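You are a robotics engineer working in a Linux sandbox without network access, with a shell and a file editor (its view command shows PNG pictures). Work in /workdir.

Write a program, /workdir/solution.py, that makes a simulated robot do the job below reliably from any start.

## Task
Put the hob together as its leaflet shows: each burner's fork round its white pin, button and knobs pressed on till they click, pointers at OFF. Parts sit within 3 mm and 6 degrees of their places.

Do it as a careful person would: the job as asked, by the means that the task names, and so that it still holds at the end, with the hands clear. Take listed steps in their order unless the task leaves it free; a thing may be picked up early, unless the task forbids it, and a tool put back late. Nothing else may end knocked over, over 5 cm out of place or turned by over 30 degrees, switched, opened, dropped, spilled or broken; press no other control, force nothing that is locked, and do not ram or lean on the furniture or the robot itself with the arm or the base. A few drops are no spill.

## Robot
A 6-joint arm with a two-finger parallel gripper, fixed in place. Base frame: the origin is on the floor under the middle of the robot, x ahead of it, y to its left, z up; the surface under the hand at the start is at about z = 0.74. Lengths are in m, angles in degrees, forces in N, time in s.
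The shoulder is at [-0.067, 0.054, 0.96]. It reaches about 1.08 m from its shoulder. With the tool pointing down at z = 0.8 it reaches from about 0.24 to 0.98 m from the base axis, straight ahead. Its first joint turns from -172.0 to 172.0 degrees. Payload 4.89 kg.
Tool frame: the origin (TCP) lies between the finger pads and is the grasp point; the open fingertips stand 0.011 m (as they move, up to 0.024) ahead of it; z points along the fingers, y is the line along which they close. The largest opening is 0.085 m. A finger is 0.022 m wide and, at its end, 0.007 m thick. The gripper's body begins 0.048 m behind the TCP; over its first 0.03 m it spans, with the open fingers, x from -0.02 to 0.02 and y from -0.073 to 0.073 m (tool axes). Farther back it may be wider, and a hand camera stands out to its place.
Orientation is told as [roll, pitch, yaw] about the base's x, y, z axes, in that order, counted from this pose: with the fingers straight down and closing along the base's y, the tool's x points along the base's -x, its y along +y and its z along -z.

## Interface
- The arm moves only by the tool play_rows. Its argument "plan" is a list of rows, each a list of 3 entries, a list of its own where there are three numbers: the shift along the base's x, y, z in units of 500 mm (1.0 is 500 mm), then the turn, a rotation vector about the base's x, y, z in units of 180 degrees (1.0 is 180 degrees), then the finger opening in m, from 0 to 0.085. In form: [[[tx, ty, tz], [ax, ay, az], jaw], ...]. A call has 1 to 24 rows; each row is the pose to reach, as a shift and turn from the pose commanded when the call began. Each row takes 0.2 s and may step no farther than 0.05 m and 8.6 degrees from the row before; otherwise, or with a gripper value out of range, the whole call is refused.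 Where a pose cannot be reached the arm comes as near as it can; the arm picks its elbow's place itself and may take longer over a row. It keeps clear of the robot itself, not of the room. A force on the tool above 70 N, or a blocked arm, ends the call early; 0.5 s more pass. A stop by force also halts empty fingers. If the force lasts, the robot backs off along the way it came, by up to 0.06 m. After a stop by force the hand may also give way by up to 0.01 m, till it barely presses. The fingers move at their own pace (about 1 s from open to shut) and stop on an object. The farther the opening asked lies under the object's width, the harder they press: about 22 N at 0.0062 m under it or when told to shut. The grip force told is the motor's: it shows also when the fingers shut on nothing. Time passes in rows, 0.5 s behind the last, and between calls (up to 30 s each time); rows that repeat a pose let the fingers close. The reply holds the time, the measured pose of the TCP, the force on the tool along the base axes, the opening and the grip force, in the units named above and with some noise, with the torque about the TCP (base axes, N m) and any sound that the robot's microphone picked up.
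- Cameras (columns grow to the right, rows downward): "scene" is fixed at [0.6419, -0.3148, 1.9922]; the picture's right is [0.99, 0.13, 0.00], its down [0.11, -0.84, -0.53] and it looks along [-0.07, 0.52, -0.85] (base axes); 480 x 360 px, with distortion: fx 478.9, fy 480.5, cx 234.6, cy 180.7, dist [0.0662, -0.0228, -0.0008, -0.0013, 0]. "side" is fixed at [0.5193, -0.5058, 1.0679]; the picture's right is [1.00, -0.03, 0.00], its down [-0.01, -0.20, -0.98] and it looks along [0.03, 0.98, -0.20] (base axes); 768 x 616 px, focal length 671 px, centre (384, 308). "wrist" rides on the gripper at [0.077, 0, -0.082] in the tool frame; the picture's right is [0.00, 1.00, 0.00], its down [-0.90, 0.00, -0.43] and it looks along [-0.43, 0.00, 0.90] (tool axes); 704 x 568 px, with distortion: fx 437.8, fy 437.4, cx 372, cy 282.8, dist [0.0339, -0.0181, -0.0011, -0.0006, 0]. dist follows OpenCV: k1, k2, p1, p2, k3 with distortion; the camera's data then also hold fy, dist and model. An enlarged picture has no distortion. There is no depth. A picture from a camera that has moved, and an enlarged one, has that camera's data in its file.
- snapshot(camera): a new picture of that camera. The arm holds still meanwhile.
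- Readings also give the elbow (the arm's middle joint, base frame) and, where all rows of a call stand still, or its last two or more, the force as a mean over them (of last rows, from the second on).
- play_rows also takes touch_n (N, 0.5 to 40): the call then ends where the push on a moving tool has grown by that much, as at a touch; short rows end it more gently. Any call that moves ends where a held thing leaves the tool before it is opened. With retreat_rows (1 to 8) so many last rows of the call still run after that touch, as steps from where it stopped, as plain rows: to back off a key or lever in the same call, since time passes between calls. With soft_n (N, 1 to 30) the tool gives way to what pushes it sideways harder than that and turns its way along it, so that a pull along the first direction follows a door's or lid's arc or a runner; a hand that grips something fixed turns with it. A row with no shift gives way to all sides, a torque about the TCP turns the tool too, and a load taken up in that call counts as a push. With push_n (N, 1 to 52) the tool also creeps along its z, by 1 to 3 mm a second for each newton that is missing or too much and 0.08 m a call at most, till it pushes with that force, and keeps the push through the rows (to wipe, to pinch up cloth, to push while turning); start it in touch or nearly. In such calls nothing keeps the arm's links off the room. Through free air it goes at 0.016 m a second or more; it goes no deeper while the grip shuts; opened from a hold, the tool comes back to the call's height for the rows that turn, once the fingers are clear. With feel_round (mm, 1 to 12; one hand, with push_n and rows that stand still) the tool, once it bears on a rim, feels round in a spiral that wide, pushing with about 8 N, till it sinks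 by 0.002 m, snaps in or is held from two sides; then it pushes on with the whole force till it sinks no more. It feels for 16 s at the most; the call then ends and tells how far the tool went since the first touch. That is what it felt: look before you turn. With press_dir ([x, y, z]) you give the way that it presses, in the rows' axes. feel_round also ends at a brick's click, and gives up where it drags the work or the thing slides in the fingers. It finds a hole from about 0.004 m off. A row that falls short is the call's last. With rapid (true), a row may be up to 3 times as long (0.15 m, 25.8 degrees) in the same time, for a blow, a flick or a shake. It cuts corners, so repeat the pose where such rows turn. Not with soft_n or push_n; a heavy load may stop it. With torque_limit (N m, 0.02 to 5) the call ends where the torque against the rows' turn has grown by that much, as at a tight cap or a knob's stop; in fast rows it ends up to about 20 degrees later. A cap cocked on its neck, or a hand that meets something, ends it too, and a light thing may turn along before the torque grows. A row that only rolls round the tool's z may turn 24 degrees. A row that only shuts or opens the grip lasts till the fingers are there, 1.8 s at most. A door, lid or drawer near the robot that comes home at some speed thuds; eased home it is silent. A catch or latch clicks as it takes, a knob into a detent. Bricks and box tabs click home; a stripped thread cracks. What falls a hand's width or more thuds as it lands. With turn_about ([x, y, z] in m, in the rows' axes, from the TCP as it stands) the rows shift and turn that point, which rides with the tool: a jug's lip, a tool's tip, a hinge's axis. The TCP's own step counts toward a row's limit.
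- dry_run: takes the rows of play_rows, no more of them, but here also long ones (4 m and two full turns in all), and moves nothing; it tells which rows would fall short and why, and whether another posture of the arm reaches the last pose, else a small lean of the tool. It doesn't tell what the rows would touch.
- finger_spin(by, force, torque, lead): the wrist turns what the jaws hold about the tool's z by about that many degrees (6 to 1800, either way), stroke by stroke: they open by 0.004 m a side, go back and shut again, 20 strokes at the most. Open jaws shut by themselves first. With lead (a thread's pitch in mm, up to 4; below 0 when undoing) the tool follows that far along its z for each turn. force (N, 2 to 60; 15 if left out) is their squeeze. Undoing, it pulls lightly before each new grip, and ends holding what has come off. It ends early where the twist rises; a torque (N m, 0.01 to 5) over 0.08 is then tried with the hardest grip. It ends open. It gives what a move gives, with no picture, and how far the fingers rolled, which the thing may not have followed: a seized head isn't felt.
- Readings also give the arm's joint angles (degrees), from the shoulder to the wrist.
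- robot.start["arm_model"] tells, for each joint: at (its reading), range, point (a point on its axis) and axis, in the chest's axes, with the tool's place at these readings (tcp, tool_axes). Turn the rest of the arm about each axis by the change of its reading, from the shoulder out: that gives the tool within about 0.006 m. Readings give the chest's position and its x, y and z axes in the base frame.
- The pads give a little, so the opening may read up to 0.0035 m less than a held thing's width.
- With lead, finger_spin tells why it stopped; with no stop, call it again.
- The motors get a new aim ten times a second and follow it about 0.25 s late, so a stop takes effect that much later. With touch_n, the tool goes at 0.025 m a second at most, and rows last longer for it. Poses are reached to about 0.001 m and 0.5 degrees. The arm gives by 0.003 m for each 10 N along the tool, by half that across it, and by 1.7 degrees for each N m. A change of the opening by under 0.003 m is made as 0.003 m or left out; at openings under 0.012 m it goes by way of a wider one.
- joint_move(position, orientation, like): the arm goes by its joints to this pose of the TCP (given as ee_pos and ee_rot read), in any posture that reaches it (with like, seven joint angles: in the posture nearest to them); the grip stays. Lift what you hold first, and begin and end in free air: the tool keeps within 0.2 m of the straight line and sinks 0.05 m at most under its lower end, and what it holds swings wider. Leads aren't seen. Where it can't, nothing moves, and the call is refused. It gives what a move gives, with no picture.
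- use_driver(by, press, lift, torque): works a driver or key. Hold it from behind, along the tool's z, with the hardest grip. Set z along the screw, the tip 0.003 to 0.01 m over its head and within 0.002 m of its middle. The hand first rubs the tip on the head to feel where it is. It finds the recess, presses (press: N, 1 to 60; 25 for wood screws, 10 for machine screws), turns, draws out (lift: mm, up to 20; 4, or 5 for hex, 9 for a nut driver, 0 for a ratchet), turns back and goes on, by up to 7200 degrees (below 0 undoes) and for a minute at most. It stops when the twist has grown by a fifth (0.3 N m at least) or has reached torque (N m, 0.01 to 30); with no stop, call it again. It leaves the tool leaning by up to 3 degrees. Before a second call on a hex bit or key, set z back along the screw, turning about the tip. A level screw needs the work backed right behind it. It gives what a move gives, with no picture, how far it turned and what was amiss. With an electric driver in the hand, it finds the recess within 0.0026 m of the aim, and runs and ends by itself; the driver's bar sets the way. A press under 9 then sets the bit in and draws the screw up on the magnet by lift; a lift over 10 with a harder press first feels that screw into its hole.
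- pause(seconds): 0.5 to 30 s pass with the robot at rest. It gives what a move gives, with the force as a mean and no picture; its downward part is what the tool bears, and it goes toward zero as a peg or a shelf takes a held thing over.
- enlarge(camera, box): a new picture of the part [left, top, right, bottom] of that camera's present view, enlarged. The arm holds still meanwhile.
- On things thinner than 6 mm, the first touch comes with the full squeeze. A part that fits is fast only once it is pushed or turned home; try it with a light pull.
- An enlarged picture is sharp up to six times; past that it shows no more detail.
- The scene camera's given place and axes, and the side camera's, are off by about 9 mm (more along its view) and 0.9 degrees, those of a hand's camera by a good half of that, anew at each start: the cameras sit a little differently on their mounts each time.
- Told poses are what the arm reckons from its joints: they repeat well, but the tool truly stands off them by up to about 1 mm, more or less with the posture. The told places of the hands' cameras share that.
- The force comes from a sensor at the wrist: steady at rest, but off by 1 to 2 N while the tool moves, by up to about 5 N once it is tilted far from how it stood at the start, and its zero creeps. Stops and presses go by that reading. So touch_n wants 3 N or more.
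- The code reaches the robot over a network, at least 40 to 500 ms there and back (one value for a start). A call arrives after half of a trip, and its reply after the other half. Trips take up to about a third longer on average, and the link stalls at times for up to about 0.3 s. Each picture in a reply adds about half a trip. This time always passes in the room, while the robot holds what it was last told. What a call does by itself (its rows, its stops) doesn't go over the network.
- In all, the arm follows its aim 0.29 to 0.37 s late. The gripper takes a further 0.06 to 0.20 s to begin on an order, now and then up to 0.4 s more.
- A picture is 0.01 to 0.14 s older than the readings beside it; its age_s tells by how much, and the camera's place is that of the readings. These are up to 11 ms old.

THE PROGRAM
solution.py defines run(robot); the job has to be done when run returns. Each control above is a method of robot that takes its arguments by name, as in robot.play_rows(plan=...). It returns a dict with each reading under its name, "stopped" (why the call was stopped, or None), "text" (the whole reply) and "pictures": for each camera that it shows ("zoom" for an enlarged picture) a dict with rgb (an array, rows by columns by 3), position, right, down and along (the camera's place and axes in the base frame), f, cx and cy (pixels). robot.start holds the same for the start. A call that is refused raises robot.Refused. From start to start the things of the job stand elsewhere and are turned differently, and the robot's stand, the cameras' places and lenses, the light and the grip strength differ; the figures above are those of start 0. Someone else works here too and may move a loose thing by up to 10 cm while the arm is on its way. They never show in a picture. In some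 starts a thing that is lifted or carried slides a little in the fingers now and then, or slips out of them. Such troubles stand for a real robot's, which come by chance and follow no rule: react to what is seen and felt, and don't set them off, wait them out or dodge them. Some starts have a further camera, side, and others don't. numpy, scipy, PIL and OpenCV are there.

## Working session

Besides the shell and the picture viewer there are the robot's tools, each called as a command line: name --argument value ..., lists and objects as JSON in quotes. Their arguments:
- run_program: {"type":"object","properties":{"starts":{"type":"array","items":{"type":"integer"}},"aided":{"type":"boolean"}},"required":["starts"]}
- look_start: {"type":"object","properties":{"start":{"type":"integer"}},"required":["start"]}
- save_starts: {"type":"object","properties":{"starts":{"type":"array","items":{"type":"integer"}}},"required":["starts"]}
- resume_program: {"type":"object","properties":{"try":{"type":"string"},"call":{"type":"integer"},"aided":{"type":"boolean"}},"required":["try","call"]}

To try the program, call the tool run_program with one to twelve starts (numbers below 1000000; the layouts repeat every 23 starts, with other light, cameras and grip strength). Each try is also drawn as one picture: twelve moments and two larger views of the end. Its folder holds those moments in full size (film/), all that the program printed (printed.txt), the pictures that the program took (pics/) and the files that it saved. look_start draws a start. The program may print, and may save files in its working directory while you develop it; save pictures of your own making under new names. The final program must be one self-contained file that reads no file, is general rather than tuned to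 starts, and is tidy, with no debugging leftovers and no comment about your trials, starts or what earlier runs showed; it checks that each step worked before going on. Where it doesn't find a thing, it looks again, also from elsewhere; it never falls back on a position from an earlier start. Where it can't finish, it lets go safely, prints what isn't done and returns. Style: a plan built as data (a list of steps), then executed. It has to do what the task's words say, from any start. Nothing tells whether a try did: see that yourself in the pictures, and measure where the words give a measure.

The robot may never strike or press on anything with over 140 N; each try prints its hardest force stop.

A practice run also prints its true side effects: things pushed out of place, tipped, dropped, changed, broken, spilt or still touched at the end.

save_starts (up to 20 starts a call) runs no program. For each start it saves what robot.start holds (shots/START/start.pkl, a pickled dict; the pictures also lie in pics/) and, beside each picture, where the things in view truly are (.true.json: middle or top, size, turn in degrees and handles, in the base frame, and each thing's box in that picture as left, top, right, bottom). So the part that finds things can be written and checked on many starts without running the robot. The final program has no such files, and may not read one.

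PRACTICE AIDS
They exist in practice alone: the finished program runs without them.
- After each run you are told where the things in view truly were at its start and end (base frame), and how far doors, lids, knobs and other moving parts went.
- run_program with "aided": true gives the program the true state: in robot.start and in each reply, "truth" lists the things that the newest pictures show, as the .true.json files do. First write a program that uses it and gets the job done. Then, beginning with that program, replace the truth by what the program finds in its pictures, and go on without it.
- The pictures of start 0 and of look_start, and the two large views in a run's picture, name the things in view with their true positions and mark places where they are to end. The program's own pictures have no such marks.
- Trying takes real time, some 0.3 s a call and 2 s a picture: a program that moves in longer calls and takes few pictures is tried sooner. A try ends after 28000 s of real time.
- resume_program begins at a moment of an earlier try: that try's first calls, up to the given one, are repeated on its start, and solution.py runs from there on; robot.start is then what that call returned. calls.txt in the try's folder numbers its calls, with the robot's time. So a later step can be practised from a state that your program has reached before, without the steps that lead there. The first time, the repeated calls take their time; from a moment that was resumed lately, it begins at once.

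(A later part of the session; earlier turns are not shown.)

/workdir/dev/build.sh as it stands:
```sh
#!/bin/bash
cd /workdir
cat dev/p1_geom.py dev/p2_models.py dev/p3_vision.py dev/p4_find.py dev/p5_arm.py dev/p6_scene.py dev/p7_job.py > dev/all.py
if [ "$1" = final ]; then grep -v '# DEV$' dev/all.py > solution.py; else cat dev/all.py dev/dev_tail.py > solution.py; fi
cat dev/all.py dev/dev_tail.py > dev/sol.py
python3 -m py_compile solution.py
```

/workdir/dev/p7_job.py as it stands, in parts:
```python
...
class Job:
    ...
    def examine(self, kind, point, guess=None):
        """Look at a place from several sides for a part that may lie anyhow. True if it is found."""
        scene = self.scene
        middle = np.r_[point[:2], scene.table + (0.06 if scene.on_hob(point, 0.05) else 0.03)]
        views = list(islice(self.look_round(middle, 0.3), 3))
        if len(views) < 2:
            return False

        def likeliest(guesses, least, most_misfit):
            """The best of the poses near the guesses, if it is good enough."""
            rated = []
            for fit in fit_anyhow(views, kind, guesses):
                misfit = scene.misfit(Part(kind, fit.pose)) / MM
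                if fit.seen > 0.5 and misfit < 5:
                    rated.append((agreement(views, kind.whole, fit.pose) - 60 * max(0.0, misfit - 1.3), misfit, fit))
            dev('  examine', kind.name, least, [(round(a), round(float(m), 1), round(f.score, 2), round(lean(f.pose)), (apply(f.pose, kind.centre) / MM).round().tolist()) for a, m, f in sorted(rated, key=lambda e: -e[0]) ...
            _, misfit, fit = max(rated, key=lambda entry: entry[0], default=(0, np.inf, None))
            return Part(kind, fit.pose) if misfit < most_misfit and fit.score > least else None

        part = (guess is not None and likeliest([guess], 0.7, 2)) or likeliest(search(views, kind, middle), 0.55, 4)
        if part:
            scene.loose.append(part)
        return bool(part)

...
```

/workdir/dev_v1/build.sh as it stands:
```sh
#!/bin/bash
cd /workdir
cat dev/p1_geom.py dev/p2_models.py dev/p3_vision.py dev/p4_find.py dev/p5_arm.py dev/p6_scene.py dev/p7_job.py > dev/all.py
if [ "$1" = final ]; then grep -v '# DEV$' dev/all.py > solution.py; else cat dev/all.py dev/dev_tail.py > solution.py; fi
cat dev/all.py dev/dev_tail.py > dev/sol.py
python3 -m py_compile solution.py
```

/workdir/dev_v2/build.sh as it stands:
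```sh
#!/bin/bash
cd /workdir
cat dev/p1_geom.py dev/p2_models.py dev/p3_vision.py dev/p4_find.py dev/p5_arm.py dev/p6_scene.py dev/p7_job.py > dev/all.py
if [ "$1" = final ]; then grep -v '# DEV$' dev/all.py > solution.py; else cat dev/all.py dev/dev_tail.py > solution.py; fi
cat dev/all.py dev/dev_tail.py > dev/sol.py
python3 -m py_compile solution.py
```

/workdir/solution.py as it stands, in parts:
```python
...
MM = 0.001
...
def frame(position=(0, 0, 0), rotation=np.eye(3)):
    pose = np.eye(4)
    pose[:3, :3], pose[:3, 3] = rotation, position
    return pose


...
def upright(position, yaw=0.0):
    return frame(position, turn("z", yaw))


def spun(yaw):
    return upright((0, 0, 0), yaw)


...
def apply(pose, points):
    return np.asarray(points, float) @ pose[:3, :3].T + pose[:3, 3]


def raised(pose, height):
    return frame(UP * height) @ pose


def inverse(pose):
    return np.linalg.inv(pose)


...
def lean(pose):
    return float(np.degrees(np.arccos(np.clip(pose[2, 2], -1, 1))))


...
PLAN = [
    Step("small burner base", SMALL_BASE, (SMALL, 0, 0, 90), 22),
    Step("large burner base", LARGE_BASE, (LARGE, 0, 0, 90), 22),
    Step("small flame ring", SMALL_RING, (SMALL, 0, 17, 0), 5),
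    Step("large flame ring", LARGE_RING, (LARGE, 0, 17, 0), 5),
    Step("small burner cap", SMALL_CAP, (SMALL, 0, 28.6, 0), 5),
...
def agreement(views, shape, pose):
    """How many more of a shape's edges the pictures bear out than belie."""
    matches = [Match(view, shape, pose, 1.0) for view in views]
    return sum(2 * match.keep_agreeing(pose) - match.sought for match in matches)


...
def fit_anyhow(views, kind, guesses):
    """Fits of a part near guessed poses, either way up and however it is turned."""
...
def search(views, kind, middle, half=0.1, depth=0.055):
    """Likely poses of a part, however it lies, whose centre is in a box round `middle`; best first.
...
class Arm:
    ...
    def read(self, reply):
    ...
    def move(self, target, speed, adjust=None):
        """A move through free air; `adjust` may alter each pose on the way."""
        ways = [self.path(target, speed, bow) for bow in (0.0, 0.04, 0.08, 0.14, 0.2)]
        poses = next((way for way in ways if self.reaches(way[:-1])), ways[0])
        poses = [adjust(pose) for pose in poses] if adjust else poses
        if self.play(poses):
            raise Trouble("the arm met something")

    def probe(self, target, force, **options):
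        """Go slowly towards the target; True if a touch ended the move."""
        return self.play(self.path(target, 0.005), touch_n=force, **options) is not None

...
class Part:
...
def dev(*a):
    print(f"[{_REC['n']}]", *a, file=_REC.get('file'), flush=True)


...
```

run_program --starts '[1,3,4,5,6,7]'

```text
start 1: the program ran to its end; ended at 1156 s after 501 calls; force stops 0; side effects: none; picture: runs/018_start1/film.png
truly, at the start (base frame, m): tabletop hob middle [0.556, 0.706, 0.783], turned -54.0 degrees; small burner base middle [0.693, 0.327, 0.751], turned -99.0 degrees; small flame ring middle [0.109, 0.927, 0.748], turned -158.0 degrees; small burner cap middle [0.293, 0.815, 0.747], turned -40.0 degrees; pan support middle [0.259, 0.958, 0.766], turned 37.0 degrees; large burner base middle [0.237, 0.715, 0.751], turned 44.0 degrees; large flame ring middle [0.806, 0.261, 0.748], turned -144.0 degrees; large burner cap middle [0.644, 0.442, 0.747], turned -45.0 degrees; pan support middle [0.839, 0.461, 0.766], turned -74.0 degrees; hob knob middle [0.307, 0.668, 0.753], turned -14.0 degrees; hob knob middle [0.541, 0.382, 0.753], turned -90.0 degrees; igniter button middle [0.437, 0.504, 0.748], turned -77.0 degrees
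truly, at the end (base frame, m): tabletop hob middle [0.556, 0.706, 0.783], turned -54.0 degrees; small burner base middle [0.53, 0.795, 0.806], turned -54.0 degrees; small flame ring middle [0.525, 0.791, 0.82], turned 164.0 degrees; small burner cap middle [0.525, 0.791, 0.83], turned -23.0 degrees; pan support middle [0.525, 0.792, 0.821], turned 36.0 degrees; large burner base middle [0.633, 0.653, 0.806], turned -54.0 degrees; large flame ring middle [0.628, 0.649, 0.82], turned -115.0 degrees; large burner cap middle [0.628, 0.648, 0.83], turned 119.0 degrees; pan support middle [0.628, 0.649, 0.821], turned 36.0 degrees; hob knob middle [0.425, 0.72, 0.809], turned -54.0 degrees; hob knob middle [0.528, 0.577, 0.809], turned -54.0 degrees; igniter button middle [0.477, 0.648, 0.804], turned -69.0 degrees; hob leaflet middle [0.776, 0.897, 0.873], turned -51.0 degrees
small burner base: injected
large flame ring: injected
large burner cap: injected
pan support of the small burner: injected
pan support of the large burner: injected
The hob is assembled.
real 982 cpu 229

start 3: the program ran to its end; ended at 1876 s after 688 calls; force stops 0; side effects: sr large base on the floor; picture: runs/018_start3/film.png
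truly, at the start (base frame, m): tabletop hob middle [0.491, 0.569, 0.783], turned -49.0 degrees; small burner base middle [0.468, 0.268, 0.751], turned 131.0 degrees; small flame ring middle [0.374, 0.794, 0.748], turned 174.0 degrees; small burner cap middle [0.196, 0.738, 0.747], turned -160.0 degrees; pan support middle [0.26, 0.874, 0.766], turned 47.0 degrees; large burner base middle [0.361, 0.408, 0.751], turned -137.0 degrees; large flame ring middle [0.59, 0.123, 0.748], turned 91.0 degrees; large burner cap middle [0.684, 0.161, 0.747], turned 18.0 degrees; pan support middle [0.743, 0.309, 0.766], turned -40.0 degrees; hob knob middle [0.214, 0.633, 0.753], turned -156.0 degrees; hob knob middle [0.43, 0.336, 0.753], turned 97.0 degrees; igniter button middle [0.263, 0.475, 0.748], turned 7.0 degrees
truly, at the end (base frame, m): tabletop hob middle [0.49, 0.565, 0.783], turned -50.0 degrees; small burner base middle [0.458, 0.653, 0.806], turned -51.0 degrees; small flame ring middle [0.374, 0.794, 0.748], turned 174.0 degrees; small burner cap middle [0.196, 0.738, 0.747], turned -160.0 degrees; pan support middle [0.26, 0.874, 0.766], turned 47.0 degrees; large burner base middle [0.419, 0.258, 0.011], turned -171.0 degrees; large flame ring middle [0.59, 0.123, 0.748], turned 91.0 degrees; large burner cap middle [0.684, 0.161, 0.747], turned 18.0 degrees; pan support middle [0.743, 0.309, 0.766], turned -40.0 degrees; hob knob middle [0.214, 0.633, 0.753], turned -156.0 degrees; hob knob middle [0.43, 0.336, 0.753], turned 97.0 degrees; igniter button middle [0.263, 0.475, 0.748], turned 7.0 degrees; hob leaflet middle [0.711, 0.722, 0.873], turned -44.0 degrees
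small burner base: injected
large burner base: injected
large burner base: the part left the fingers
large burner base: the part left the fingers
large burner base: the part left the fingers
large burner base: the part left the fingers
large burner base: the part left the fingers
large burner base: the part left the fingers
large burner base: the large burner base cannot be got at
large burner base: the part left the fingers
large burner base: the part left the fingers
large burner base: the part left the fingers
large burner base: the large burner base cannot be got at
large burner base: the part left the fingers
large burner base: the part left the fingers
large burner base: the part left the fingers
Giving up: large burner base: too many setbacks.
Not done: large burner base, small flame ring, large flame ring, small burner cap, large burner cap, igniter button, left knob, right knob, pan support of the small burner, pan support of the large burner
real 1830 cpu 833

start 4: the program ran to its end; ended at 1382 s after 534 calls; force stops 0; side effects: sr small knob on the floor; picture: runs/018_start4/film.png
truly, at the start (base frame, m): tabletop hob middle [0.485, 0.632, 0.783], turned -48.0 degrees; small burner base middle [0.671, 0.328, 0.751], turned 127.0 degrees; small flame ring middle [0.149, 0.851, 0.748], turned -75.0 degrees; small burner cap middle [0.165, 0.626, 0.747], turned 112.0 degrees; pan support middle [0.317, 0.933, 0.766], turned 14.0 degrees; large burner base middle [0.093, 0.713, 0.751], turned -154.0 degrees; large flame ring middle [0.68, 0.161, 0.748], turned 52.0 degrees; large burner cap middle [0.538, 0.315, 0.747], turned -30.0 degrees; pan support middle [0.811, 0.463, 0.766], turned -153.0 degrees; hob knob middle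 [0.258, 0.547, 0.753], turned -133.0 degrees; hob knob middle [0.433, 0.413, 0.753], turned -120.0 degrees; igniter button middle [0.334, 0.481, 0.748], turned -35.0 degrees
truly, at the end (base frame, m): tabletop hob middle [0.485, 0.632, 0.783], turned -48.0 degrees; small burner base middle [0.45, 0.719, 0.806], turned -48.0 degrees; small flame ring middle [0.444, 0.714, 0.82], turned -95.0 degrees; small burner cap middle [0.444, 0.714, 0.83], turned 28.0 degrees; pan support middle [0.317, 0.933, 0.766], turned 14.0 degrees; large burner base middle [0.568, 0.589, 0.806], turned -48.0 degrees; large flame ring middle [0.563, 0.584, 0.82], turned 95.0 degrees; large burner cap middle [0.563, 0.585, 0.83], turned -1.0 degrees; pan support middle [0.811, 0.463, 0.766], turned -153.0 degrees; hob knob middle [0.15, 0.234, 0.013], turned 2.0 degrees; hob knob middle [0.433, 0.413, 0.753], turned -120.0 degrees; igniter button middle [0.413, 0.566, 0.804], turned -46.0 degrees
large flame ring: injected
small burner cap: injected
igniter button: injected
left knob: injected
Giving up: the knob was not found.
Not done: left knob, right knob, pan support of the small burner, pan support of the large burner
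real 1283 cpu 454

start 5: the program ran to its end; ended at 1099 s after 465 calls; force stops 0; side effects: none; picture: runs/018_start5/film.png
truly, at the start (base frame, m): tabletop hob middle [0.605, 0.571, 0.783], turned -136.0 degrees; small burner base middle [0.752, 0.452, 0.751], turned 87.0 degrees; small flame ring middle [0.372, 0.702, 0.748], turned 120.0 degrees; small burner cap middle [0.483, 0.751, 0.747], turned -45.0 degrees; pan support middle [0.341, 0.87, 0.766], turned 164.0 degrees; large burner base middle [0.255, 0.632, 0.751], turned 132.0 degrees; large flame ring middle [0.751, 0.207, 0.748], turned 154.0 degrees; large burner cap middle [0.661, 0.325, 0.747], turned -56.0 degrees; pan support middle [0.861, 0.341, 0.766], turned -33.0 degrees; hob knob middle [0.364, 0.595, 0.753], turned 7.0 degrees; hob knob middle [0.57, 0.256, 0.753], turned -169.0 degrees; igniter button middle [0.492, 0.374, 0.748], turned -52.0 degrees
truly, at the end (base frame, m): tabletop hob middle [0.605, 0.571, 0.783], turned -136.0 degrees; small burner base middle [0.691, 0.608, 0.806], turned -136.0 degrees; small flame ring middle [0.686, 0.613, 0.82], turned 44.0 degrees; small burner cap middle [0.686, 0.614, 0.83], turned -91.0 degrees; pan support middle [0.559, 0.492, 0.821], turned 134.0 degrees; large burner base middle [0.563, 0.486, 0.806], turned -136.0 degrees; large flame ring middle [0.559, 0.491, 0.82], turned 141.0 degrees; large burner cap middle [0.559, 0.491, 0.83], turned -40.0 degrees; pan support middle [0.685, 0.613, 0.821], turned -46.0 degrees; hob knob middle [0.6, 0.702, 0.809], turned -136.0 degrees; hob knob middle [0.473, 0.581, 0.809], turned -137.0 degrees; igniter button middle [0.537, 0.641, 0.804], turned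 -49.0 degrees; hob leaflet middle [0.785, 0.841, 0.873], turned -44.0 degrees
small burner base: injected
small burner base: the arm fell short
large burner base: injected
large burner cap: injected
pan support of the small burner: injected
pan support of the large burner: injected
The hob is assembled.
real 896 cpu 188

start 6: the program ran to its end; ended at 918 s after 491 calls; force stops 0; side effects: none; picture: runs/018_start6/film.png
truly, at the start (base frame, m): tabletop hob middle [0.519, 0.673, 0.783], turned -36.0 degrees; small burner base middle [0.7, 0.339, 0.751], turned 71.0 degrees; small flame ring middle [0.067, 0.822, 0.748], turned 73.0 degrees; small burner cap middle [0.097, 0.728, 0.747], turned 7.0 degrees; pan support middle [0.297, 0.98, 0.766], turned -171.0 degrees; large burner base middle [0.209, 0.758, 0.751], turned -32.0 degrees; large flame ring middle [0.546, 0.306, 0.748], turned 70.0 degrees; large burner cap middle [0.636, 0.403, 0.747], turned 32.0 degrees; pan support middle [0.825, 0.432, 0.766], turned 56.0 degrees; hob knob middle [0.233, 0.613, 0.753], turned 77.0 degrees; hob knob middle [0.444, 0.438, 0.753], turned 138.0 degrees; igniter button middle [0.42, 0.492, 0.748], turned 75.0 degrees
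truly, at the end (base frame, m): tabletop hob middle [0.519, 0.673, 0.783], turned -36.0 degrees; small burner base middle [0.467, 0.751, 0.806], turned -36.0 degrees; small flame ring middle [0.463, 0.745, 0.82], turned 38.0 degrees; small burner cap middle [0.463, 0.745, 0.83], turned -13.0 degrees; pan support middle [0.462, 0.745, 0.821], turned 143.0 degrees; large burner base middle [0.609, 0.646, 0.806], turned -37.0 degrees; large flame ring middle [0.605, 0.64, 0.82], turned 93.0 degrees; large burner cap middle [0.605, 0.64, 0.83], turned 67.0 degrees; pan support middle [0.605, 0.641, 0.821], turned 54.0 degrees; hob knob middle [0.39, 0.647, 0.809], turned -37.0 degrees; hob knob middle [0.532, 0.542, 0.809], turned -37.0 degrees; igniter button middle [0.461, 0.594, 0.804], turned 51.0 degrees; hob leaflet middle [0.747, 0.836, 0.873], turned -46.0 degrees
large burner base: injected
small flame ring: injected
igniter button: injected
left knob: injected
right knob: the fingers have no room
pan support of the small burner: injected
pan support of the large burner: the part is no longer where it was
pan support of the large burner: injected
The hob is assembled.
real 843 cpu 169

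start 7: the program ran to its end; ended at 1069 s after 547 calls; force stops 0; side effects: none; picture: runs/018_start7/film.png
truly, at the start (base frame, m): tabletop hob middle [0.53, 0.672, 0.783], turned -45.0 degrees; small burner base middle [0.601, 0.398, 0.751], turned -63.0 degrees; small flame ring middle [0.164, 0.944, 0.748], turned 180.0 degrees; small burner cap middle [0.21, 0.853, 0.747], turned 89.0 degrees; pan support middle [0.369, 0.968, 0.766], turned -8.0 degrees; large burner base middle [0.231, 0.74, 0.751], turned 3.0 degrees; large flame ring middle [0.716, 0.414, 0.748], turned 167.0 degrees; large burner cap middle [0.649, 0.326, 0.747], turned 20.0 degrees; pan support middle [0.807, 0.533, 0.766], turned 145.0 degrees; hob knob middle [0.29, 0.616, 0.753], turned -51.0 degrees; hob knob middle [0.484, 0.445, 0.753], turned -57.0 degrees; igniter button middle [0.389, 0.566, 0.748], turned 19.0 degrees
truly, at the end (base frame, m): tabletop hob middle [0.53, 0.672, 0.783], turned -45.0 degrees; small burner base middle [0.491, 0.757, 0.806], turned -45.0 degrees; small flame ring middle [0.486, 0.751, 0.82], turned 106.0 degrees; small burner cap middle [0.486, 0.751, 0.83], turned 59.0 degrees; pan support middle [0.486, 0.752, 0.821], turned 45.0 degrees; large burner base middle [0.615, 0.632, 0.806], turned -45.0 degrees; large flame ring middle [0.61, 0.627, 0.82], turned -171.0 degrees; large burner cap middle [0.61, 0.627, 0.83], turned 51.0 degrees; pan support middle [0.611, 0.627, 0.821], turned 135.0 degrees; hob knob middle [0.399, 0.665, 0.809], turned -45.0 degrees; hob knob middle [0.523, 0.54, 0.809], turned -46.0 degrees; igniter button middle [0.461, 0.602, 0.804], turned -25.0 degrees; hob leaflet middle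 [0.757, 0.902, 0.873], turned -44.0 degrees
large burner base: injected
small flame ring: injected
igniter button: injected
right knob: injected
pan support of the small burner: injected
pan support of the large burner: injected
The hob is assembled.
real 989 cpu 221
```

```bash
cd /workdir; grep -E "DROP|examine|aside|TROUBLE|pick|close|width|!" runs/018_start3/log.txt | cut -c1-190 | head -64; echo; grep -E "DROP|examine|aside|TROUBLE|!" runs/018_start4/log.txt | cut -c1-190 | head -30; echo; grep -B6 -A3 -E "fell short" runs/018_start5/log.txt | cut -c1-200
```

```text
[25]  pick small burner base [472.86 272.77 739.29] lean 0 yaw -103 tilt 0 open 0.057999999999999996 cost 1.18
[30]   close 0.98 1.0 d(0.0 -0.1 -0.1 | 0.0 0.0 0.1)
[32]   width 45.9
[35] DROP at [458.89 544.79 878.43]
[36] TROUBLE injected
[45]   examine small burner base 0.55 [(355, 0.3, 0.8, 0, [451.0, 539.0, 805.0]), (-23, 2.9, 0.56, 180, [452.0, 652.0, 802.0]), (-161, 3.7, 0.49, 24, [452.0, 540.0, 805.0])]
[45]  pick small burner base [450.94 539.13 794.17] lean 0 yaw -15 tilt 0 open 0.057999999999999996 cost 0.58
[49]   close 0.89 1.0 d(0.1 0.3 0.1 | 0.4 -0.4 0.3)
[51]   width 45.9
[52]  aside small burner base [578.34 300.29 750.16] lean 0 hand 0
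[66]   examine small burner base 0.7 [(433, 0.1, 0.87, 0, [579.0, 300.0, 750.0])]
[73]  pick small burner base [579.   300.34 739.27] lean 0 yaw 58 tilt 0 open 0.057999999999999996 cost 0.1
[77]   close 1.0 1.0 d(0.1 0.2 0.0 | 0.1 -0.1 -0.0)
[79]   width 45.9
[92]  pick large burner base [356.3  412.34 739.33] lean 0 yaw -11 tilt 0 open 0.07 cost 0.55
[97]   close 1.0 1.0 d(-0.3 -0.2 -0.1 | -0.1 -0.0 -0.0)
[99]   width 58.1
[101] DROP at [355.67 412.82 875.69]
[102]     ! 197.7 thud None [0.3913, 0.4308, 0.8763] 0.078
[102] TROUBLE injected
[103]     ! 200.8 thud None [0.3207, 0.3401, 0.9456] 0.0848
[111]   examine large burner base 0.55 []
[144]   examine large burner base 0.55 []
[153]   examine large burner base 0.55 []
[162]   examine large burner base 0.55 [(32, 3.2, 0.61, 179, [568.0, 519.0, 802.0]), (-248, 4.2, 0.45, 169, [567.0, 516.0, 806.0])]
[162]  pick large burner base [567.77 518.74 812.91] lean 179 yaw -109 tilt 170 open 0.07 cost 25.04
[166]   close 0.53 1.0 d(-0.4 -0.2 0.2 | 0.4 0.3 0.7)
[168]   width 58.9
[169]     ! 426.4 None stopped in row 4: the held thing left the tool; th [0.5656, 0.514, 0.8599] 0.0181
[169] TROUBLE the part left the fingers
[180]   examine large burner base 0.55 [(13, 2.8, 0.58, 180, [567.0, 518.0, 802.0])]
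[180]  pick large burner base [567.39 517.94 813.23] lean 180 yaw -171 tilt 160 open 0.07 cost 23.81
[185]   close 0.57 1.0 d(-0.2 -0.1 -0.2 | -0.1 0.2 0.9)
[187]   width 59.1
[188]     ! 492.3 None stopped in row 4: the held thing left the tool; th [0.5658, 0.5172, 0.8617] 0.0257
[188] TROUBLE the part left the fingers
[199]   examine large burner base 0.55 [(-23, 2.8, 0.55, 180, [567.0, 517.0, 802.0])]
[199]  pick large burner base [567.19 517.42 813.24] lean 180 yaw 1 tilt 160 open 0.07 cost 22.49
[203]   close 0.53 1.0 d(-0.4 -0.1 0.1 | 0.1 -0.3 0.1)
[205]   width 60.5
[206]     ! 552.1 None stopped in row 4: the held thing left the tool; th [0.5684, 0.5168, 0.859] 0.0181
[206] TROUBLE the part left the fingers
[216]   examine large burner base 0.55 [(-18, 2.7, 0.55, 180, [567.0, 517.0, 802.0])]
[249]   examine large burner base 0.55 [(15, 2.8, 0.58, 180, [567.0, 517.0, 803.0])]
[249]  pick large burner base [567.4  517.05 813.32] lean 180 yaw 22 tilt 155 open 0.07 cost 21.74
[253]   close 0.52 1.0 d(-0.4 -0.1 0.0 | 0.2 -0.3 0.1)
[255]   width 60.5
[256]     ! 710.7 None stopped in row 4: the held thing left the tool; th [0.5671, 0.5169, 0.8592] 0.0267
[256] TROUBLE the part left the fingers
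[266]   examine large burner base 0.55 [(-70, 3.1, 0.53, 179, [567.0, 517.0, 802.0])]
[299]   examine large burner base 0.55 [(34, 2.7, 0.59, 180, [567.0, 517.0, 802.0])]
[299]  pick large burner base [567.29 517.2  813.2 ] lean 180 yaw -100 tilt 160 open 0.07 cost 23.56
[303]   close 0.56 1.0 d(-0.2 -0.3 -0.0 | -0.1 0.0 0.7)
[305]   width 60.5
[306]     ! 861.0 None stopped in row 4: the held thing left the tool; th [0.567, 0.5146, 0.8592] 0.0159
[306] TROUBLE the part left the fingers
[317]   examine large burner base 0.55 [(-18, 2.6, 0.56, 180, [567.0, 516.0, 803.0])]
[317]  pick large burner base [567.27 516.   813.28] lean 180 yaw 5 tilt 160 open 0.07 cost 22.39
[321]   close 0.53 1.0 d(-0.1 0.2 0.2 | -0.1 0.0 -0.1)
[323]   width 59.1
[324]     ! 920.9 None stopped in row 4: the held thing left the tool; th [0.5691, 0.5159, 0.8589] 0.0365
[324] TROUBLE the part left the fingers
[334]   examine large burner base 0.55 [(-20, 2.6, 0.55, 180, [567.0, 515.0, 803.0])]
[367]   examine large burner base 0.55 [(21, 2.8, 0.59, 180, [567.0, 515.0, 803.0]), (-233, 5.0, 0.49, 167, [564.0, 516.0, 807.0])]

[97] DROP at [562.93 584.06 870.06]
[98] TROUBLE injected
[108]   examine large flame ring 0.55 [(226, 0.0, 0.67, 1, [563.0, 584.0, 821.0]), (89, 0.0, 0.56, 179, [563.0, 584.0, 826.0]), (29, 0.0, 0.53, 173, [564.0, 584.0, 823.0])]
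[115]  aside large flame ring [652.01 404.59 744.84] lean 0 hand 0
[129]   examine large flame ring 0.7 [(517, 0.6, 0.89, 0, [652.0, 405.0, 749.0]), (193, 4.2, 0.79, 180, [652.0, 405.0, 754.0])]
[164] DROP at [250.19 652.9  871.65]
[165] TROUBLE injected
[174]   examine small burner cap 0.7 [(220, 0.4, 0.89, 1, [207.0, 556.0, 748.0]), (59, 1.8, 0.6, 179, [207.0, 556.0, 750.0])]
[228] DROP at [373.37 522.61 886.94]
[229]     ! 437.9 thud None [0.4133, 0.5662, 0.8882] 0.0395
[229] TROUBLE injected
[238]   examine igniter button 0.7 [(79, 1.6, 0.89, 3, [272.0, 624.0, 749.0]), (-103, 3.5, 0.57, 177, [272.0, 624.0, 747.0])]
[259]     ! 494.8 snap stopped in row 6: the force on the tool changed by [0.4127, 0.5654, 0.8254] 0.0201
[274] DROP at [323.43 603.25 896.03]
[275]     ! 525.5 thud, thud None [0.3511, 0.6283, 0.8957] 0.0327
[275] TROUBLE injected
[284]   examine knob 0.55 [(-159, 0.0, 0.23, 49, [440.0, 706.0, 839.0])]
[317]   examine knob 0.55 []
[326]   examine knob 0.55 [(-101, 0.0, 0.3, 95, [432.0, 423.0, 765.0]), (-149, 0.0, 0.25, 70, [440.0, 424.0, 763.0]), (-351, 4.5, 0.23, 79, [421.0, 423.0, 757.0])]
[335]   examine knob 0.55 [(-170, 0.0, 0.24, 5, [440.0, 712.0, 850.0]), (-241, 0.0, 0.13, 30, [441.0, 724.0, 843.0])]
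[344]   examine knob 0.55 [(-177, 0.0, 0.24, 61, [445.0, 699.0, 845.0])]
[353]   examine knob 0.55 [(-96, 0.1, 0.26, 124, [263.0, 652.0, 800.0]), (-120, 0.3, 0.28, 90, [266.0, 695.0, 778.0]), (-167, 1.6, 0.21, 95, [265.0, 655.0, 785.0])]
[362]   examine knob 0.55 []
[371]   examine knob 0.55 []
[380]   examine knob 0.55 [(-278, 3.2, 0.16, 118, [565.0, 562.0, 813.0])]
[389]   examine knob 0.55 []
[398]   examine knob 0.55 []
[407]   examine knob 0.55 []
[416]   examine knob 0.55 [(-397, 4.8, 0.17, 112, [488.0, 406.0, 812.0])]
[425]   examine knob 0.55 []

[44] small burner base
[44]  pick small burner base [790.72 566.01 761.48] lean 92 yaw -174 tilt 95 open 0.057999999999999996 cost 15.76
[47]   seen d(0.0 0.0 0.0 | 0.0 0.0 0.0)
[49]   close 0.65 1.0 d(0.5 0.2 0.0 | 0.4 -1.6 -0.8)
[51]   width 45.8
[52]  aside small burner base [858.31 191.04 753.89] lean 27 hand 68
[53] TROUBLE the arm fell short
[53] small burner base
[53]  aside small burner base [858.31 191.04 753.89] lean 27 hand 68
[59] small burner base
```

```bash
cd /workdir; cat runs/018_*/log.txt | grep -c "DROP at"; grep -h "examine" runs/018_start[1567]/log.txt | cut -c1-150 | awk '{print}' | sed 's/\[\([0-9.]*\), \([0-9.]*\), \([0-9.]*\)\]//g' | head -60;  python3 - <<'E'
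p='dev/p7_job.py'; s=open(p).read()
old=s[s.index('        def likeliest(guesses'):s.index('        if part:\n')]
s=s.replace(old,'''        def likeliest(guesses, least):
            """The best of the poses near the guesses, if it is good enough."""
            rated = []
            for fit in fit_anyhow(views, kind, guesses):
                misfit = max(0.0, scene.misfit(Part(kind, fit.pose)) / MM - 1.3)
                if fit.seen > 0.5:
                    rated.append((agreement(views, kind.whole, fit.pose) - 60 * misfit, fit.score - 0.1 * misfit, fit.pose))
            dev('  examine', kind.name, least, [(round(a), round(float(m), 2), round(lean(p)), (apply(p, kind.centre) / MM).round().tolist()) for a, m, p in sorted(rated, key=lambda e: -e[0])[:3] if m > 0])  # DEV
            _, score, pose = max(rated, key=lambda entry: entry[0], default=(0, 0.0, None))
            return Part(kind, pose) if score > least else None

        part = (guess is not None and likeliest([guess], 0.72)) or likeliest(search(views, kind, middle), 0.55)
''')
open(p,'w').write(s)
E
cat > dev/x_misc.py <<'E'


_push, _fit_on = Job.push_home, Job.fit_on
_N = {}


def _fit2(job, step):
    k = PLAN.index(step); _N[k] = _N.get(k, 0) + 1
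    if k == 3 and _N[k] == 1:
        dev('FAULT hob shifted'); job.scene.hob = job.scene.hob @ upright((0.04, -0.05, 0), 9)
    _fit_on(job, step)


def _push2(job, step, seat):
    k = PLAN.index(step); first = _N[k] == 1; arm = job.arm
    _N[k, 'p'] = _N.get((k, 'p'), 0) + 1
    if k in (0, 7) and _N[k, 'p'] == 1:
        dev('FAULT aim'); seat = frame((0.004, 0.002, 0)) @ seat
    if k == 9 and first:
        dev('FAULT aim'); seat = frame((0.006, 0.005, 0)) @ seat
    if k in (1, 4) and first:
        dev('FAULT askew')
        seat = frame((0.005, 0, 0)) @ seat @ spun(14)
        arm.move(raised(seat, (step.lead_in + 4) * MM) @ inverse(job.in_hand), 0.015)
        arm.probe(seat @ inverse(job.in_hand), 4)
        return True
    if k in (6, 8) and first:
        dev('FAULT no click')
        arm.clicked = False
        arm.move(raised(seat, (step.lead_in + 4) * MM) @ inverse(job.in_hand), 0.015)
        arm.probe(raised(seat, 0.0035) @ inverse(job.in_hand), 4)
        return True
    return _push(job, step, seat)


Job.push_home, Job.fit_on = _push2, _fit2
E
dev/build.sh; cat dev/x_misc.py >> solution.py
```

```text
28
[44]   examine small burner base 0.55 []
[77]   examine small burner base 0.55 []
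[86]   examine small burner base 0.55 [(406, 1.0, 0.83, 180, )]
[111]   examine small burner base 0.7 [(439, 0.2, 0.88, 0, )]
[193]   examine large flame ring 0.7 [(532, 0.5, 0.91, 0, ), (183, 4.4, 0.8, 180, )]
[250]   examine large burner cap 0.7 [(442, 0.8, 0.95, 180, ), (245, 3.0, 0.98, 0, )]
[274]   examine large burner cap 0.7 [(304, 0.4, 0.91, 1, ), (89, 2.6, 0.67, 179, )]
[381]   examine pan support 0.55 [(906, 0.9, 0.95, 32, ), (904, 0.9, 0.95, 32, ), (900, 0.9, 0.95, 32, [436.
[402]   examine pan support 0.7 [(1039, 0.1, 0.96, 0, )]
[447]   examine pan support 0.55 [(828, 1.2, 0.91, 32, ), (827, 1.2, 0.91, 32, ), (827, 1.2, 0.91, 32, [722.
[468]   examine pan support 0.7 [(1007, 0.2, 0.94, 0, )]
[44]   examine small burner base 0.55 [(167, 1.2, 0.68, 92, ), (162, 1.2, 0.68, 92, ), (-180, 0.8, 0.33, 73,
[69]   examine small burner base 0.7 [(390, 0.3, 0.84, 0, )]
[110]   examine large burner base 0.55 [(423, 0.0, 0.84, 0, ), (280, 0.0, 0.71, 180, ), (-120, 0.0, 0.41, 16
[131]   examine large burner base 0.7 [(490, 0.0, 0.89, 0, )]
[239]   examine large burner cap 0.55 [(67, 0.0, 0.59, 1, ), (2, 0.0, 0.5, 2, ), (-16, 0.0, 0.47, 8, [560.0,
[260]   examine large burner cap 0.7 [(265, 0.0, 0.87, 1, ), (63, 2.3, 0.63, 179, )]
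[373]   examine pan support 0.55 [(591, 0.1, 0.76, 0, ), (588, 0.2, 0.76, 0, ), (-427, 3.3, 0.36, 2, [686.0,
[394]   examine pan support 0.7 [(1062, 0.0, 0.96, 0, )]
[439]   examine pan support 0.7 [(1018, 0.4, 0.95, 0, )]
[67]   examine large burner base 0.55 [(466, 0.0, 0.87, 0, ), (262, 0.0, 0.7, 180, ), (-193, 3.9, 0.47, 153,
[88]   examine large burner base 0.7 [(533, 0.2, 0.92, 0, )]
[135]   examine small flame ring 0.55 [(218, 0.0, 0.69, 2, ), (91, 0.0, 0.58, 5, ), (63, 0.0, 0.57, 171, [46
[156]   examine small flame ring 0.7 [(470, 0.1, 0.91, 0, ), (122, 4.8, 0.79, 180, )]
[263]   examine igniter button 0.55 [(124, 0.9, 0.91, 1, ), (56, 1.1, 0.61, 178, )]
[284]   examine igniter button 0.7 [(129, 0.6, 0.93, 2, ), (-21, 2.6, 0.63, 178, )]
[329]   examine knob 0.7 [(285, 0.8, 0.92, 1, )]
[395]   examine pan support 0.7 [(879, 0.0, 0.91, 0, )]
[437]   examine pan support 0.55 [(864, 1.1, 0.93, 34, ), (862, 1.1, 0.93, 34, ), (753, 1.1, 0.56, 34, [703.
[458]   examine pan support 0.7 [(1041, 0.1, 0.95, 0, )]
[67]   examine large burner base 0.55 [(516, 0.0, 0.91, 0, ), (280, 0.0, 0.71, 179, )]
[88]   examine large burner base 0.7 [(489, 0.2, 0.89, 0, )]
[137]   examine small flame ring 0.55 [(192, 0.0, 0.66, 2, ), (99, 0.0, 0.59, 177, ), (-14, 0.0, 0.49, 161, 
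[158]   examine small flame ring 0.7 [(443, 0.4, 0.89, 0, ), (131, 4.4, 0.79, 180, )]
[265]   examine igniter button 0.55 [(119, 0.6, 0.88, 2, ), (107, 0.7, 0.85, 2, ), (52, 1.4, 0.6, 178, [461.
[286]   examine igniter button 0.7 [(131, 1.1, 0.94, 2, ), (-46, 3.0, 0.63, 178, )]
[353]   examine knob 0.55 [(287, 0.8, 0.92, 0, ), (286, 0.7, 0.92, 0, )]
[374]   examine knob 0.7 [(295, 1.3, 0.94, 0, )]
[422]   examine pan support 0.55 [(713, 0.0, 0.81, 0, )]
[443]   examine pan support 0.7 [(994, 0.1, 0.93, 0, )]
[493]   examine pan support 0.55 [(634, 0.1, 0.78, 0, )]
[514]   examine pan support 0.7 [(1021, 0.2, 0.95, 0, )]
```

run_program --starts '[8,9,10]'

```text
start 8: the program ran to its end; ended at 2012 s after 944 calls; force stops 0; side effects: none; picture: runs/019_start8/film.png
truly, at the start (base frame, m): tabletop hob middle [0.631, 0.618, 0.783], turned -45.0 degrees; small burner base middle [0.676, 0.282, 0.751], turned -159.0 degrees; small flame ring middle [0.223, 0.88, 0.748], turned 107.0 degrees; small burner cap middle [0.323, 0.763, 0.747], turned 138.0 degrees; pan support middle [0.487, 0.909, 0.766], turned 9.0 degrees; large burner base middle [0.326, 0.601, 0.751], turned -37.0 degrees; large flame ring middle [0.768, 0.223, 0.748], turned -155.0 degrees; large burner cap middle [0.731, 0.358, 0.747], turned -122.0 degrees; pan support middle [0.914, 0.436, 0.766], turned 71.0 degrees; hob knob middle [0.41, 0.542, 0.753], turned -99.0 degrees; hob knob middle [0.595, 0.331, 0.753], turned 159.0 degrees; igniter button middle [0.629, 0.38, 0.748], turned 18.0 degrees
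truly, at the end (base frame, m): tabletop hob middle [0.631, 0.618, 0.783], turned -45.0 degrees; small burner base middle [0.561, 0.71, 0.822], turned -127.0 degrees; small flame ring middle [0.451, 0.789, 0.748], turned 10.0 degrees; small burner cap middle [0.452, 0.789, 0.758], turned 129.0 degrees; pan support middle [0.586, 0.698, 0.823], turned 45.0 degrees; large burner base middle [0.716, 0.578, 0.806], turned -45.0 degrees; large flame ring middle [0.71, 0.573, 0.82], turned -126.0 degrees; large burner cap middle [0.71, 0.573, 0.83], turned -96.0 degrees; pan support middle [0.711, 0.574, 0.821], turned 45.0 degrees; hob knob middle [0.499, 0.612, 0.809], turned -45.0 degrees; hob knob middle [0.623, 0.487, 0.809], turned -45.0 degrees; igniter button middle [0.561, 0.549, 0.804], turned -25.0 degrees; hob leaflet middle [0.851, 0.851, 0.873], turned -45.0 degrees
small burner base: the part is held awkwardly
large burner base: the large burner base is not on its seat
small burner cap: the small burner cap is not on its seat
igniter button: the igniter button is not on its seat
pan support of the small burner: the part has shifted in the fingers
pan support of the small burner: the part does not go home
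last check: the small burner cap is not on its seat
Giving up: the small burner cap was not found.
Not done: small burner cap, pan support of the small burner
real 1272 cpu 503

start 9: the program ran to its end; ended at 698 s after 428 calls; force stops 0; side effects: none; picture: runs/019_start9/film.png
truly, at the start (base frame, m): tabletop hob middle [0.412, 0.7, 0.783], turned -52.0 degrees; small burner base middle [0.431, 0.373, 0.751], turned 173.0 degrees; small flame ring middle [0.199, 0.632, 0.748], turned -37.0 degrees; small burner cap middle [0.1, 0.855, 0.747], turned 11.0 degrees; pan support middle [0.183, 0.984, 0.766], turned -88.0 degrees; large burner base middle [-0.004, 0.921, 0.751], turned -169.0 degrees; large flame ring middle [0.54, 0.29, 0.748], turned -39.0 degrees; large burner cap middle [0.502, 0.441, 0.747], turned -41.0 degrees; pan support middle [0.699, 0.419, 0.766], turned -18.0 degrees; hob knob middle [0.107, 0.7, 0.753], turned -125.0 degrees; hob knob middle [0.359, 0.486, 0.753], turned 145.0 degrees; igniter button middle [0.302, 0.548, 0.748], turned 115.0 degrees
truly, at the end (base frame, m): tabletop hob middle [0.412, 0.7, 0.783], turned -52.0 degrees; small burner base middle [0.382, 0.789, 0.806], turned -52.0 degrees; small flame ring middle [0.377, 0.784, 0.82], turned -46.0 degrees; small burner cap middle [0.376, 0.784, 0.83], turned 8.0 degrees; pan support middle [0.378, 0.785, 0.821], turned -52.0 degrees; large burner base middle [0.491, 0.651, 0.806], turned -52.0 degrees; large flame ring middle [0.486, 0.647, 0.82], turned 1.0 degrees; large burner cap middle [0.486, 0.647, 0.83], turned -26.0 degrees; pan support middle [0.487, 0.647, 0.821], turned 39.0 degrees; hob knob middle [0.28, 0.708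, 0.809], turned -52.0 degrees; hob knob middle [0.39, 0.57, 0.809], turned -51.0 degrees; igniter button middle [0.335, 0.639, 0.804], turned 122.0 degrees; hob leaflet middle [0.539, 1.0, 0.873], turned -49.0 degrees
large burner base: the large burner base is not on its seat
small burner cap: the part is no longer as it was
pan support of the small burner: the part does not go home
The hob is assembled.
real 378 cpu 85

start 10: the program ran to its end; ended at 1149 s after 600 calls; force stops 0; side effects: none; picture: runs/019_start10/film.png
truly, at the start (base frame, m): tabletop hob middle [0.617, 0.635, 0.783], turned -47.0 degrees; small burner base middle [0.723, 0.222, 0.751], turned -99.0 degrees; small flame ring middle [0.206, 0.935, 0.748], turned -68.0 degrees; small burner cap middle [0.325, 0.729, 0.747], turned 125.0 degrees; pan support middle [0.489, 0.939, 0.766], turned 50.0 degrees; large burner base middle [0.367, 0.602, 0.751], turned -6.0 degrees; large flame ring middle [0.804, 0.174, 0.748], turned -20.0 degrees; large burner cap middle [0.679, 0.338, 0.747], turned 140.0 degrees; pan support middle [0.915, 0.5, 0.766], turned 142.0 degrees; hob knob middle [0.469, 0.513, 0.753], turned -76.0 degrees; hob knob middle [0.559, 0.384, 0.753], turned 69.0 degrees; igniter button middle [0.544, 0.466, 0.748], turned -102.0 degrees
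truly, at the end (base frame, m): tabletop hob middle [0.617, 0.635, 0.783], turned -47.0 degrees; small burner base middle [0.58, 0.722, 0.806], turned -47.0 degrees; small flame ring middle [0.575, 0.716, 0.82], turned -69.0 degrees; small burner cap middle [0.575, 0.716, 0.83], turned -135.0 degrees; pan support middle [0.575, 0.717, 0.821], turned 43.0 degrees; large burner base middle [0.7, 0.592, 0.806], turned -48.0 degrees; large flame ring middle [0.695, 0.587, 0.82], turned 7.0 degrees; large burner cap middle [0.695, 0.588, 0.83], turned 153.0 degrees; pan support middle [0.695, 0.588, 0.821], turned 133.0 degrees; hob knob middle [0.485, 0.633, 0.809], turned -47.0 degrees; hob knob middle [0.604, 0.504, 0.809], turned -47.0 degrees; igniter button middle [0.545, 0.568, 0.804], turned -48.0 degrees; hob leaflet middle [0.851, 0.851, 0.873], turned -45.0 degrees
small burner base: the part is held awkwardly
large burner base: the large burner base is not on its seat
small burner cap: the small burner cap is not on its seat
igniter button: the igniter button is not on its seat
pan support of the small burner: the part does not go home
The hob is assembled.
real 583 cpu 151
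```

```bash
cd /workdir; awk '/^\[[0-9]+\] pan support of the small/{f=1} f' runs/019_start8/log.txt | cut -c1-170 | head -110
```

```text
[469] pan support of the small burner
[469]  pick pan support [487.27 908.6  739.75] lean 0 yaw 54 tilt 21 open 0.0176 cost 1.64
[471]   seen d(-0.6 0.3 0.2 | 0.1 0.1 0.1)
[473]   close 0.91 0.9 d(0.2 0.0 0.2 | 0.0 -0.1 0.0)
[475]   width 5.5
[477]   grip 0.9 0.61 d(-0.2 0.1 -0.2 | -0.2 0.4 -0.0)
[479]   grip 0.71 0.62 d(-0.7 0.1 -0.5 | 0.1 0.9 -0.0)
[479]   hob 0.99 0.57 d(0.3 -0.1 0.3 | 0.0 -0.0 -0.0)
[481]   grip 0.77 0.62 d(-0.2 -0.0 -0.1 | -0.0 0.3 0.0)
[481] FAULT aim
[483]   push 5 d(0.6 0.1 5.2 | 0.1 -0.3 -0.2) [ 0.2 -0.5 -1.6] False
[484]   push 12 d(0.1 0.2 5.3 | 0.2 -0.6 0.2) [-0.4 -0.4 -0.7] False
[487]   grip 0.76 0.62 d(-0.5 -0.1 -0.4 | -0.1 0.6 0.0)
[487]   hob 1.0 0.58 d(0.4 0.0 0.2 | 0.0 -0.0 -0.0)
[489]   grip 0.76 0.63 d(-0.2 0.0 -0.1 | 0.0 0.4 -0.0)
[489] FAULT aim
[491]   push 5 d(0.6 0.3 5.2 | 0.1 -0.3 -0.3) [ 0.1 -0.4 -0.9] False
[492]   push 12 d(0.4 0.2 5.1 | 0.1 -0.4 0.1) [ 0.4 -1.  -0.4] False
[495]   grip 0.73 0.63 d(-0.5 -0.0 -0.3 | 0.0 0.5 0.0)
[495]   hob 1.0 0.59 d(0.1 -0.1 0.1 | 0.0 -0.0 -0.0)
[497]   grip 0.77 0.63 d(-0.3 0.0 -0.1 | 0.0 0.4 -0.0)
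[497] FAULT aim
[499]   push 5 d(0.7 0.4 5.6 | 0.0 -0.4 0.1) [ 0.9 -0.4 -1. ] False
[500]   push 12 d(0.8 0.4 5.6 | 0.0 -0.4 0.1) [ 0.5 -0.6  0.2] False
[503]   grip 0.74 0.64 d(-0.7 0.0 -0.6 | 0.0 0.9 0.0)
[503]   hob 1.0 0.6 d(0.3 0.0 0.3 | 0.0 -0.0 -0.0)
[505]   grip 0.79 0.64 d(-0.8 0.0 -0.5 | 0.0 1.1 0.0)
[505] FAULT aim
[507]   push 5 d(0.9 0.7 5.4 | 0.2 -0.8 -0.1) [ 0.9 -0.7 -1.5] False
[508]   push 12 d(-0.3 -0.3 5.0 | -0.2 -0.1 -0.0) [ 0.8 -1.1 -0.6] False
[511]   grip 0.74 0.64 d(-1.1 0.0 -0.9 | 0.1 1.4 0.0)
[511]   hob 1.0 0.62 d(0.4 -0.3 0.2 | 0.0 -0.0 -0.0)
[513]   grip 0.64 0.65 d(-1.8 0.1 -0.9 | 0.2 2.1 -0.0)
[513]   SLID 0.84 0.66 tool d(2.6 -0.0 0.1 | 0.0 2.9 -0.0)
[515]   grip 0.2 0.66 d(-0.4 0.1 -0.4 | 0.2 0.6 0.0)
[515]   SLID 0.82 0.7 tool d(4.4 0.0 0.2 | 0.1 4.6 0.1)
[517]   grip 0.16 0.71 d(-0.2 -0.1 0.2 | 0.2 -0.1 0.1)
[517]   SLID 0.75 0.75 tool d(4.5 0.1 -0.1 | -0.1 4.7 -0.0)
[517] FAULT aim
[519]   push 5 d(-1.3 -1.1 8.4 | -0.5 0.0 -0.6) [-2.2 -2.8 -1.7] False
[520]   push 12 d(1.6 1.8 5.6 | 0.4 -0.6 0.3) [ 0.1 -0.8 -1. ] False
[523]   grip 0.12 0.73 d(0.1 0.1 0.2 | 0.4 -0.0 -0.4)
[523]   SLID 0.29 0.84 tool d(26.6 0.4 -4.1 | -0.4 22.4 0.3)
[523] TROUBLE the part has shifted in the fingers
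[523] pan support of the small burner
[523]  aside pan support [355.66 795.77 766.15] lean 0 hand 40
[528] pan support of the small burner
[537]   examine pan support 0.72 [(925, 0.91, 0, [356.0, 796.0, 766.0])]
[537] pan support of the small burner
[537]  pick pan support [356.49 796.24 740.22] lean 0 yaw 45 tilt 0 open 0.0176 cost 0.14
[539]   seen d(-0.1 0.1 -0.2 | 0.1 0.1 0.1)
[541]   close 0.9 0.72 d(0.1 0.0 0.2 | 0.0 0.0 0.1)
[543]   width 5.5
[545]   grip 0.85 0.49 d(-0.2 0.3 0.1 | 0.3 -0.1 -0.1)
[547]   grip 0.75 0.49 d(0.1 0.1 -0.0 | 0.0 -0.1 0.0)
[547]   hob 1.0 0.4 d(0.1 -0.3 0.3 | 0.0 0.0 -0.0)
[549]   grip 0.78 0.49 d(0.1 -0.0 -0.0 | 0.0 -0.1 0.0)
[551]   push 5 d(0.0 0.4 5.5 | -0.0 0.1 -0.0) [ 0.2 -0.9 -1.1] False
[552]   push 12 d(0.2 0.6 5.6 | 0.4 0.0 -0.0) [ 0.2 -1.  -0.8] False
[555]   grip 0.74 0.49 d(0.0 -0.0 0.1 | -0.0 0.0 -0.0)
[555]   hob 1.0 0.39 d(0.1 -0.1 -0.0 | 0.0 0.0 0.0)
[557]   grip 0.79 0.5 d(0.0 0.0 -0.1 | 0.0 -0.0 0.1)
[559]   push 5 d(0.2 0.9 5.8 | 0.1 -0.1 -0.1) [ 0.6 -0.7 -1.2] False
[560]   push 12 d(0.2 0.9 5.8 | 0.1 -0.1 -0.1) [-0.6 -0.5  0.3] False
[563]   grip 0.74 0.49 d(-0.0 0.0 0.0 | -0.0 0.0 -0.0)
[563]   hob 1.0 0.4 d(0.1 -0.0 0.1 | 0.0 0.0 -0.0)
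[565]   grip 0.78 0.49 d(0.0 0.0 -0.1 | 0.0 0.0 0.0)
[567]   push 5 d(0.7 0.7 5.8 | 0.0 -0.1 -0.0) [ 0.1 -0.5 -1.1] False
[568]   push 12 d(0.5 1.0 5.8 | 0.4 -0.1 -0.0) [ 0.7 -1.2 -0.1] False
[571]   grip 0.75 0.49 d(-0.0 -0.0 0.0 | -0.0 0.1 -0.0)
[571]   hob 1.0 0.38 d(0.1 -0.1 0.1 | 0.0 0.0 0.0)
[573]   grip 0.79 0.49 d(-0.0 0.0 -0.1 | 0.0 0.0 0.0)
[575]   push 5 d(0.3 0.3 6.0 | -0.3 -0.2 0.4) [ 0.4 -0.3 -1.3] False
[576]   push 12 d(0.6 0.5 5.9 | 0.0 -0.1 0.0) [-0.1 -0.6 -0.8] False
[579]   grip 0.74 0.49 d(-0.0 -0.0 0.1 | -0.0 0.0 -0.0)
[579]   hob 1.0 0.38 d(0.0 -0.1 0.1 | 0.0 0.0 -0.0)
[581]   grip 0.77 0.49 d(0.0 0.0 -0.1 | 0.0 -0.0 0.1)
[583]   push 5 d(-0.5 0.9 5.3 | 0.2 0.3 -0.3) [ 0.1 -1.4 -0.4] False
[584]   push 12 d(0.5 1.2 5.8 | -0.1 -0.5 0.3) [-0.5  0.1 -0.2] False
[587]   grip 0.76 0.49 d(-0.0 -0.0 0.0 | -0.0 0.1 -0.1)
[587]   hob 1.0 0.39 d(0.2 -0.3 0.2 | 0.0 0.0 -0.0)
[589]   grip 0.77 0.49 d(0.0 0.0 -0.1 | 0.0 0.0 0.1)
[591]   push 5 d(-0.1 0.7 5.6 | -0.1 -0.0 0.3) [-0.1 -0.5 -0.2] False
[592]   push 12 d(-0.5 0.7 5.3 | 0.4 0.2 -0.0) [-0.8 -0.1  0.3] False
[592] TROUBLE the part does not go home
[592] pan support of the small burner
[592]  aside pan support [355.66 795.77 766.24] lean 0 hand 0
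[598] pan support of the small burner
[607]   examine pan support 0.72 [(935, 0.91, 0, [356.0, 796.0, 766.0])]
[607] pan support of the small burner
[607]  pick pan support [355.81 795.62 740.03] lean 0 yaw 45 tilt 0 open 0.0176 cost 0.15
[609]   seen d(0.0 0.0 -0.1 | 0.0 0.1 0.1)
[611]   close 0.92 0.72 d(0.1 -0.1 0.1 | 0.1 -0.0 -0.0)
[613]   width 5.5
[615]   grip 0.87 0.49 d(-0.3 0.4 0.1 | 0.3 -0.2 -0.0)
[617]   grip 0.72 0.49 d(0.1 0.1 0.0 | 0.1 -0.0 -0.0)
[617]   hob 0.94 0.45 d(-0.1 0.2 0.2 | 0.0 -0.0 0.0)
[619]   grip 0.79 0.49 d(-0.0 0.1 -0.1 | 0.2 -0.1 0.0)
[621]   push 5 d(-0.3 0.5 1.6 | 0.3 0.2 0.0) [ 0.3 -0.5 -2.4] False
[622]   push 12 d(-0.2 0.4 0.5 | 0.4 0.3 0.0) [ 0.7 -0.4 -1.2] False
[627]   sits pan support of the small burner 2 0.79 0.86 d(-0.8 1.0 1.3 | 0.6 1.1 0.0)
[630]   sits pan support of the small burner 3 0.77 0.91 d(-0.7 0.8 1.6 | 0.5 1.0 -0.0)
[630] pan support of the large burner
[630]  pick pan support [913.86 435.94 739.31] lean 0 yaw 26 tilt 7 open 0.0176 cost 0.78
[632]   seen d(0.3 0.0 0.7 | 0.1 0.0 0.1)
[634]   close 0.89 0.81 d(-0.1 0.1 -0.2 | 0.0 -0.0 -0.0)
[636]   width 5.5
[638]   grip 0.88 0.52 d(-0.0 1.0 0.4 | 0.2 -0.1 0.0)
[640]   grip 0.71 0.52 d(-0.0 0.1 0.0 | 0.0 0.0 -0.0)
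[640]   hob 1.0 0.33 d(0.4 -0.0 0.1 | -0.0 -0.0 -0.0)
```

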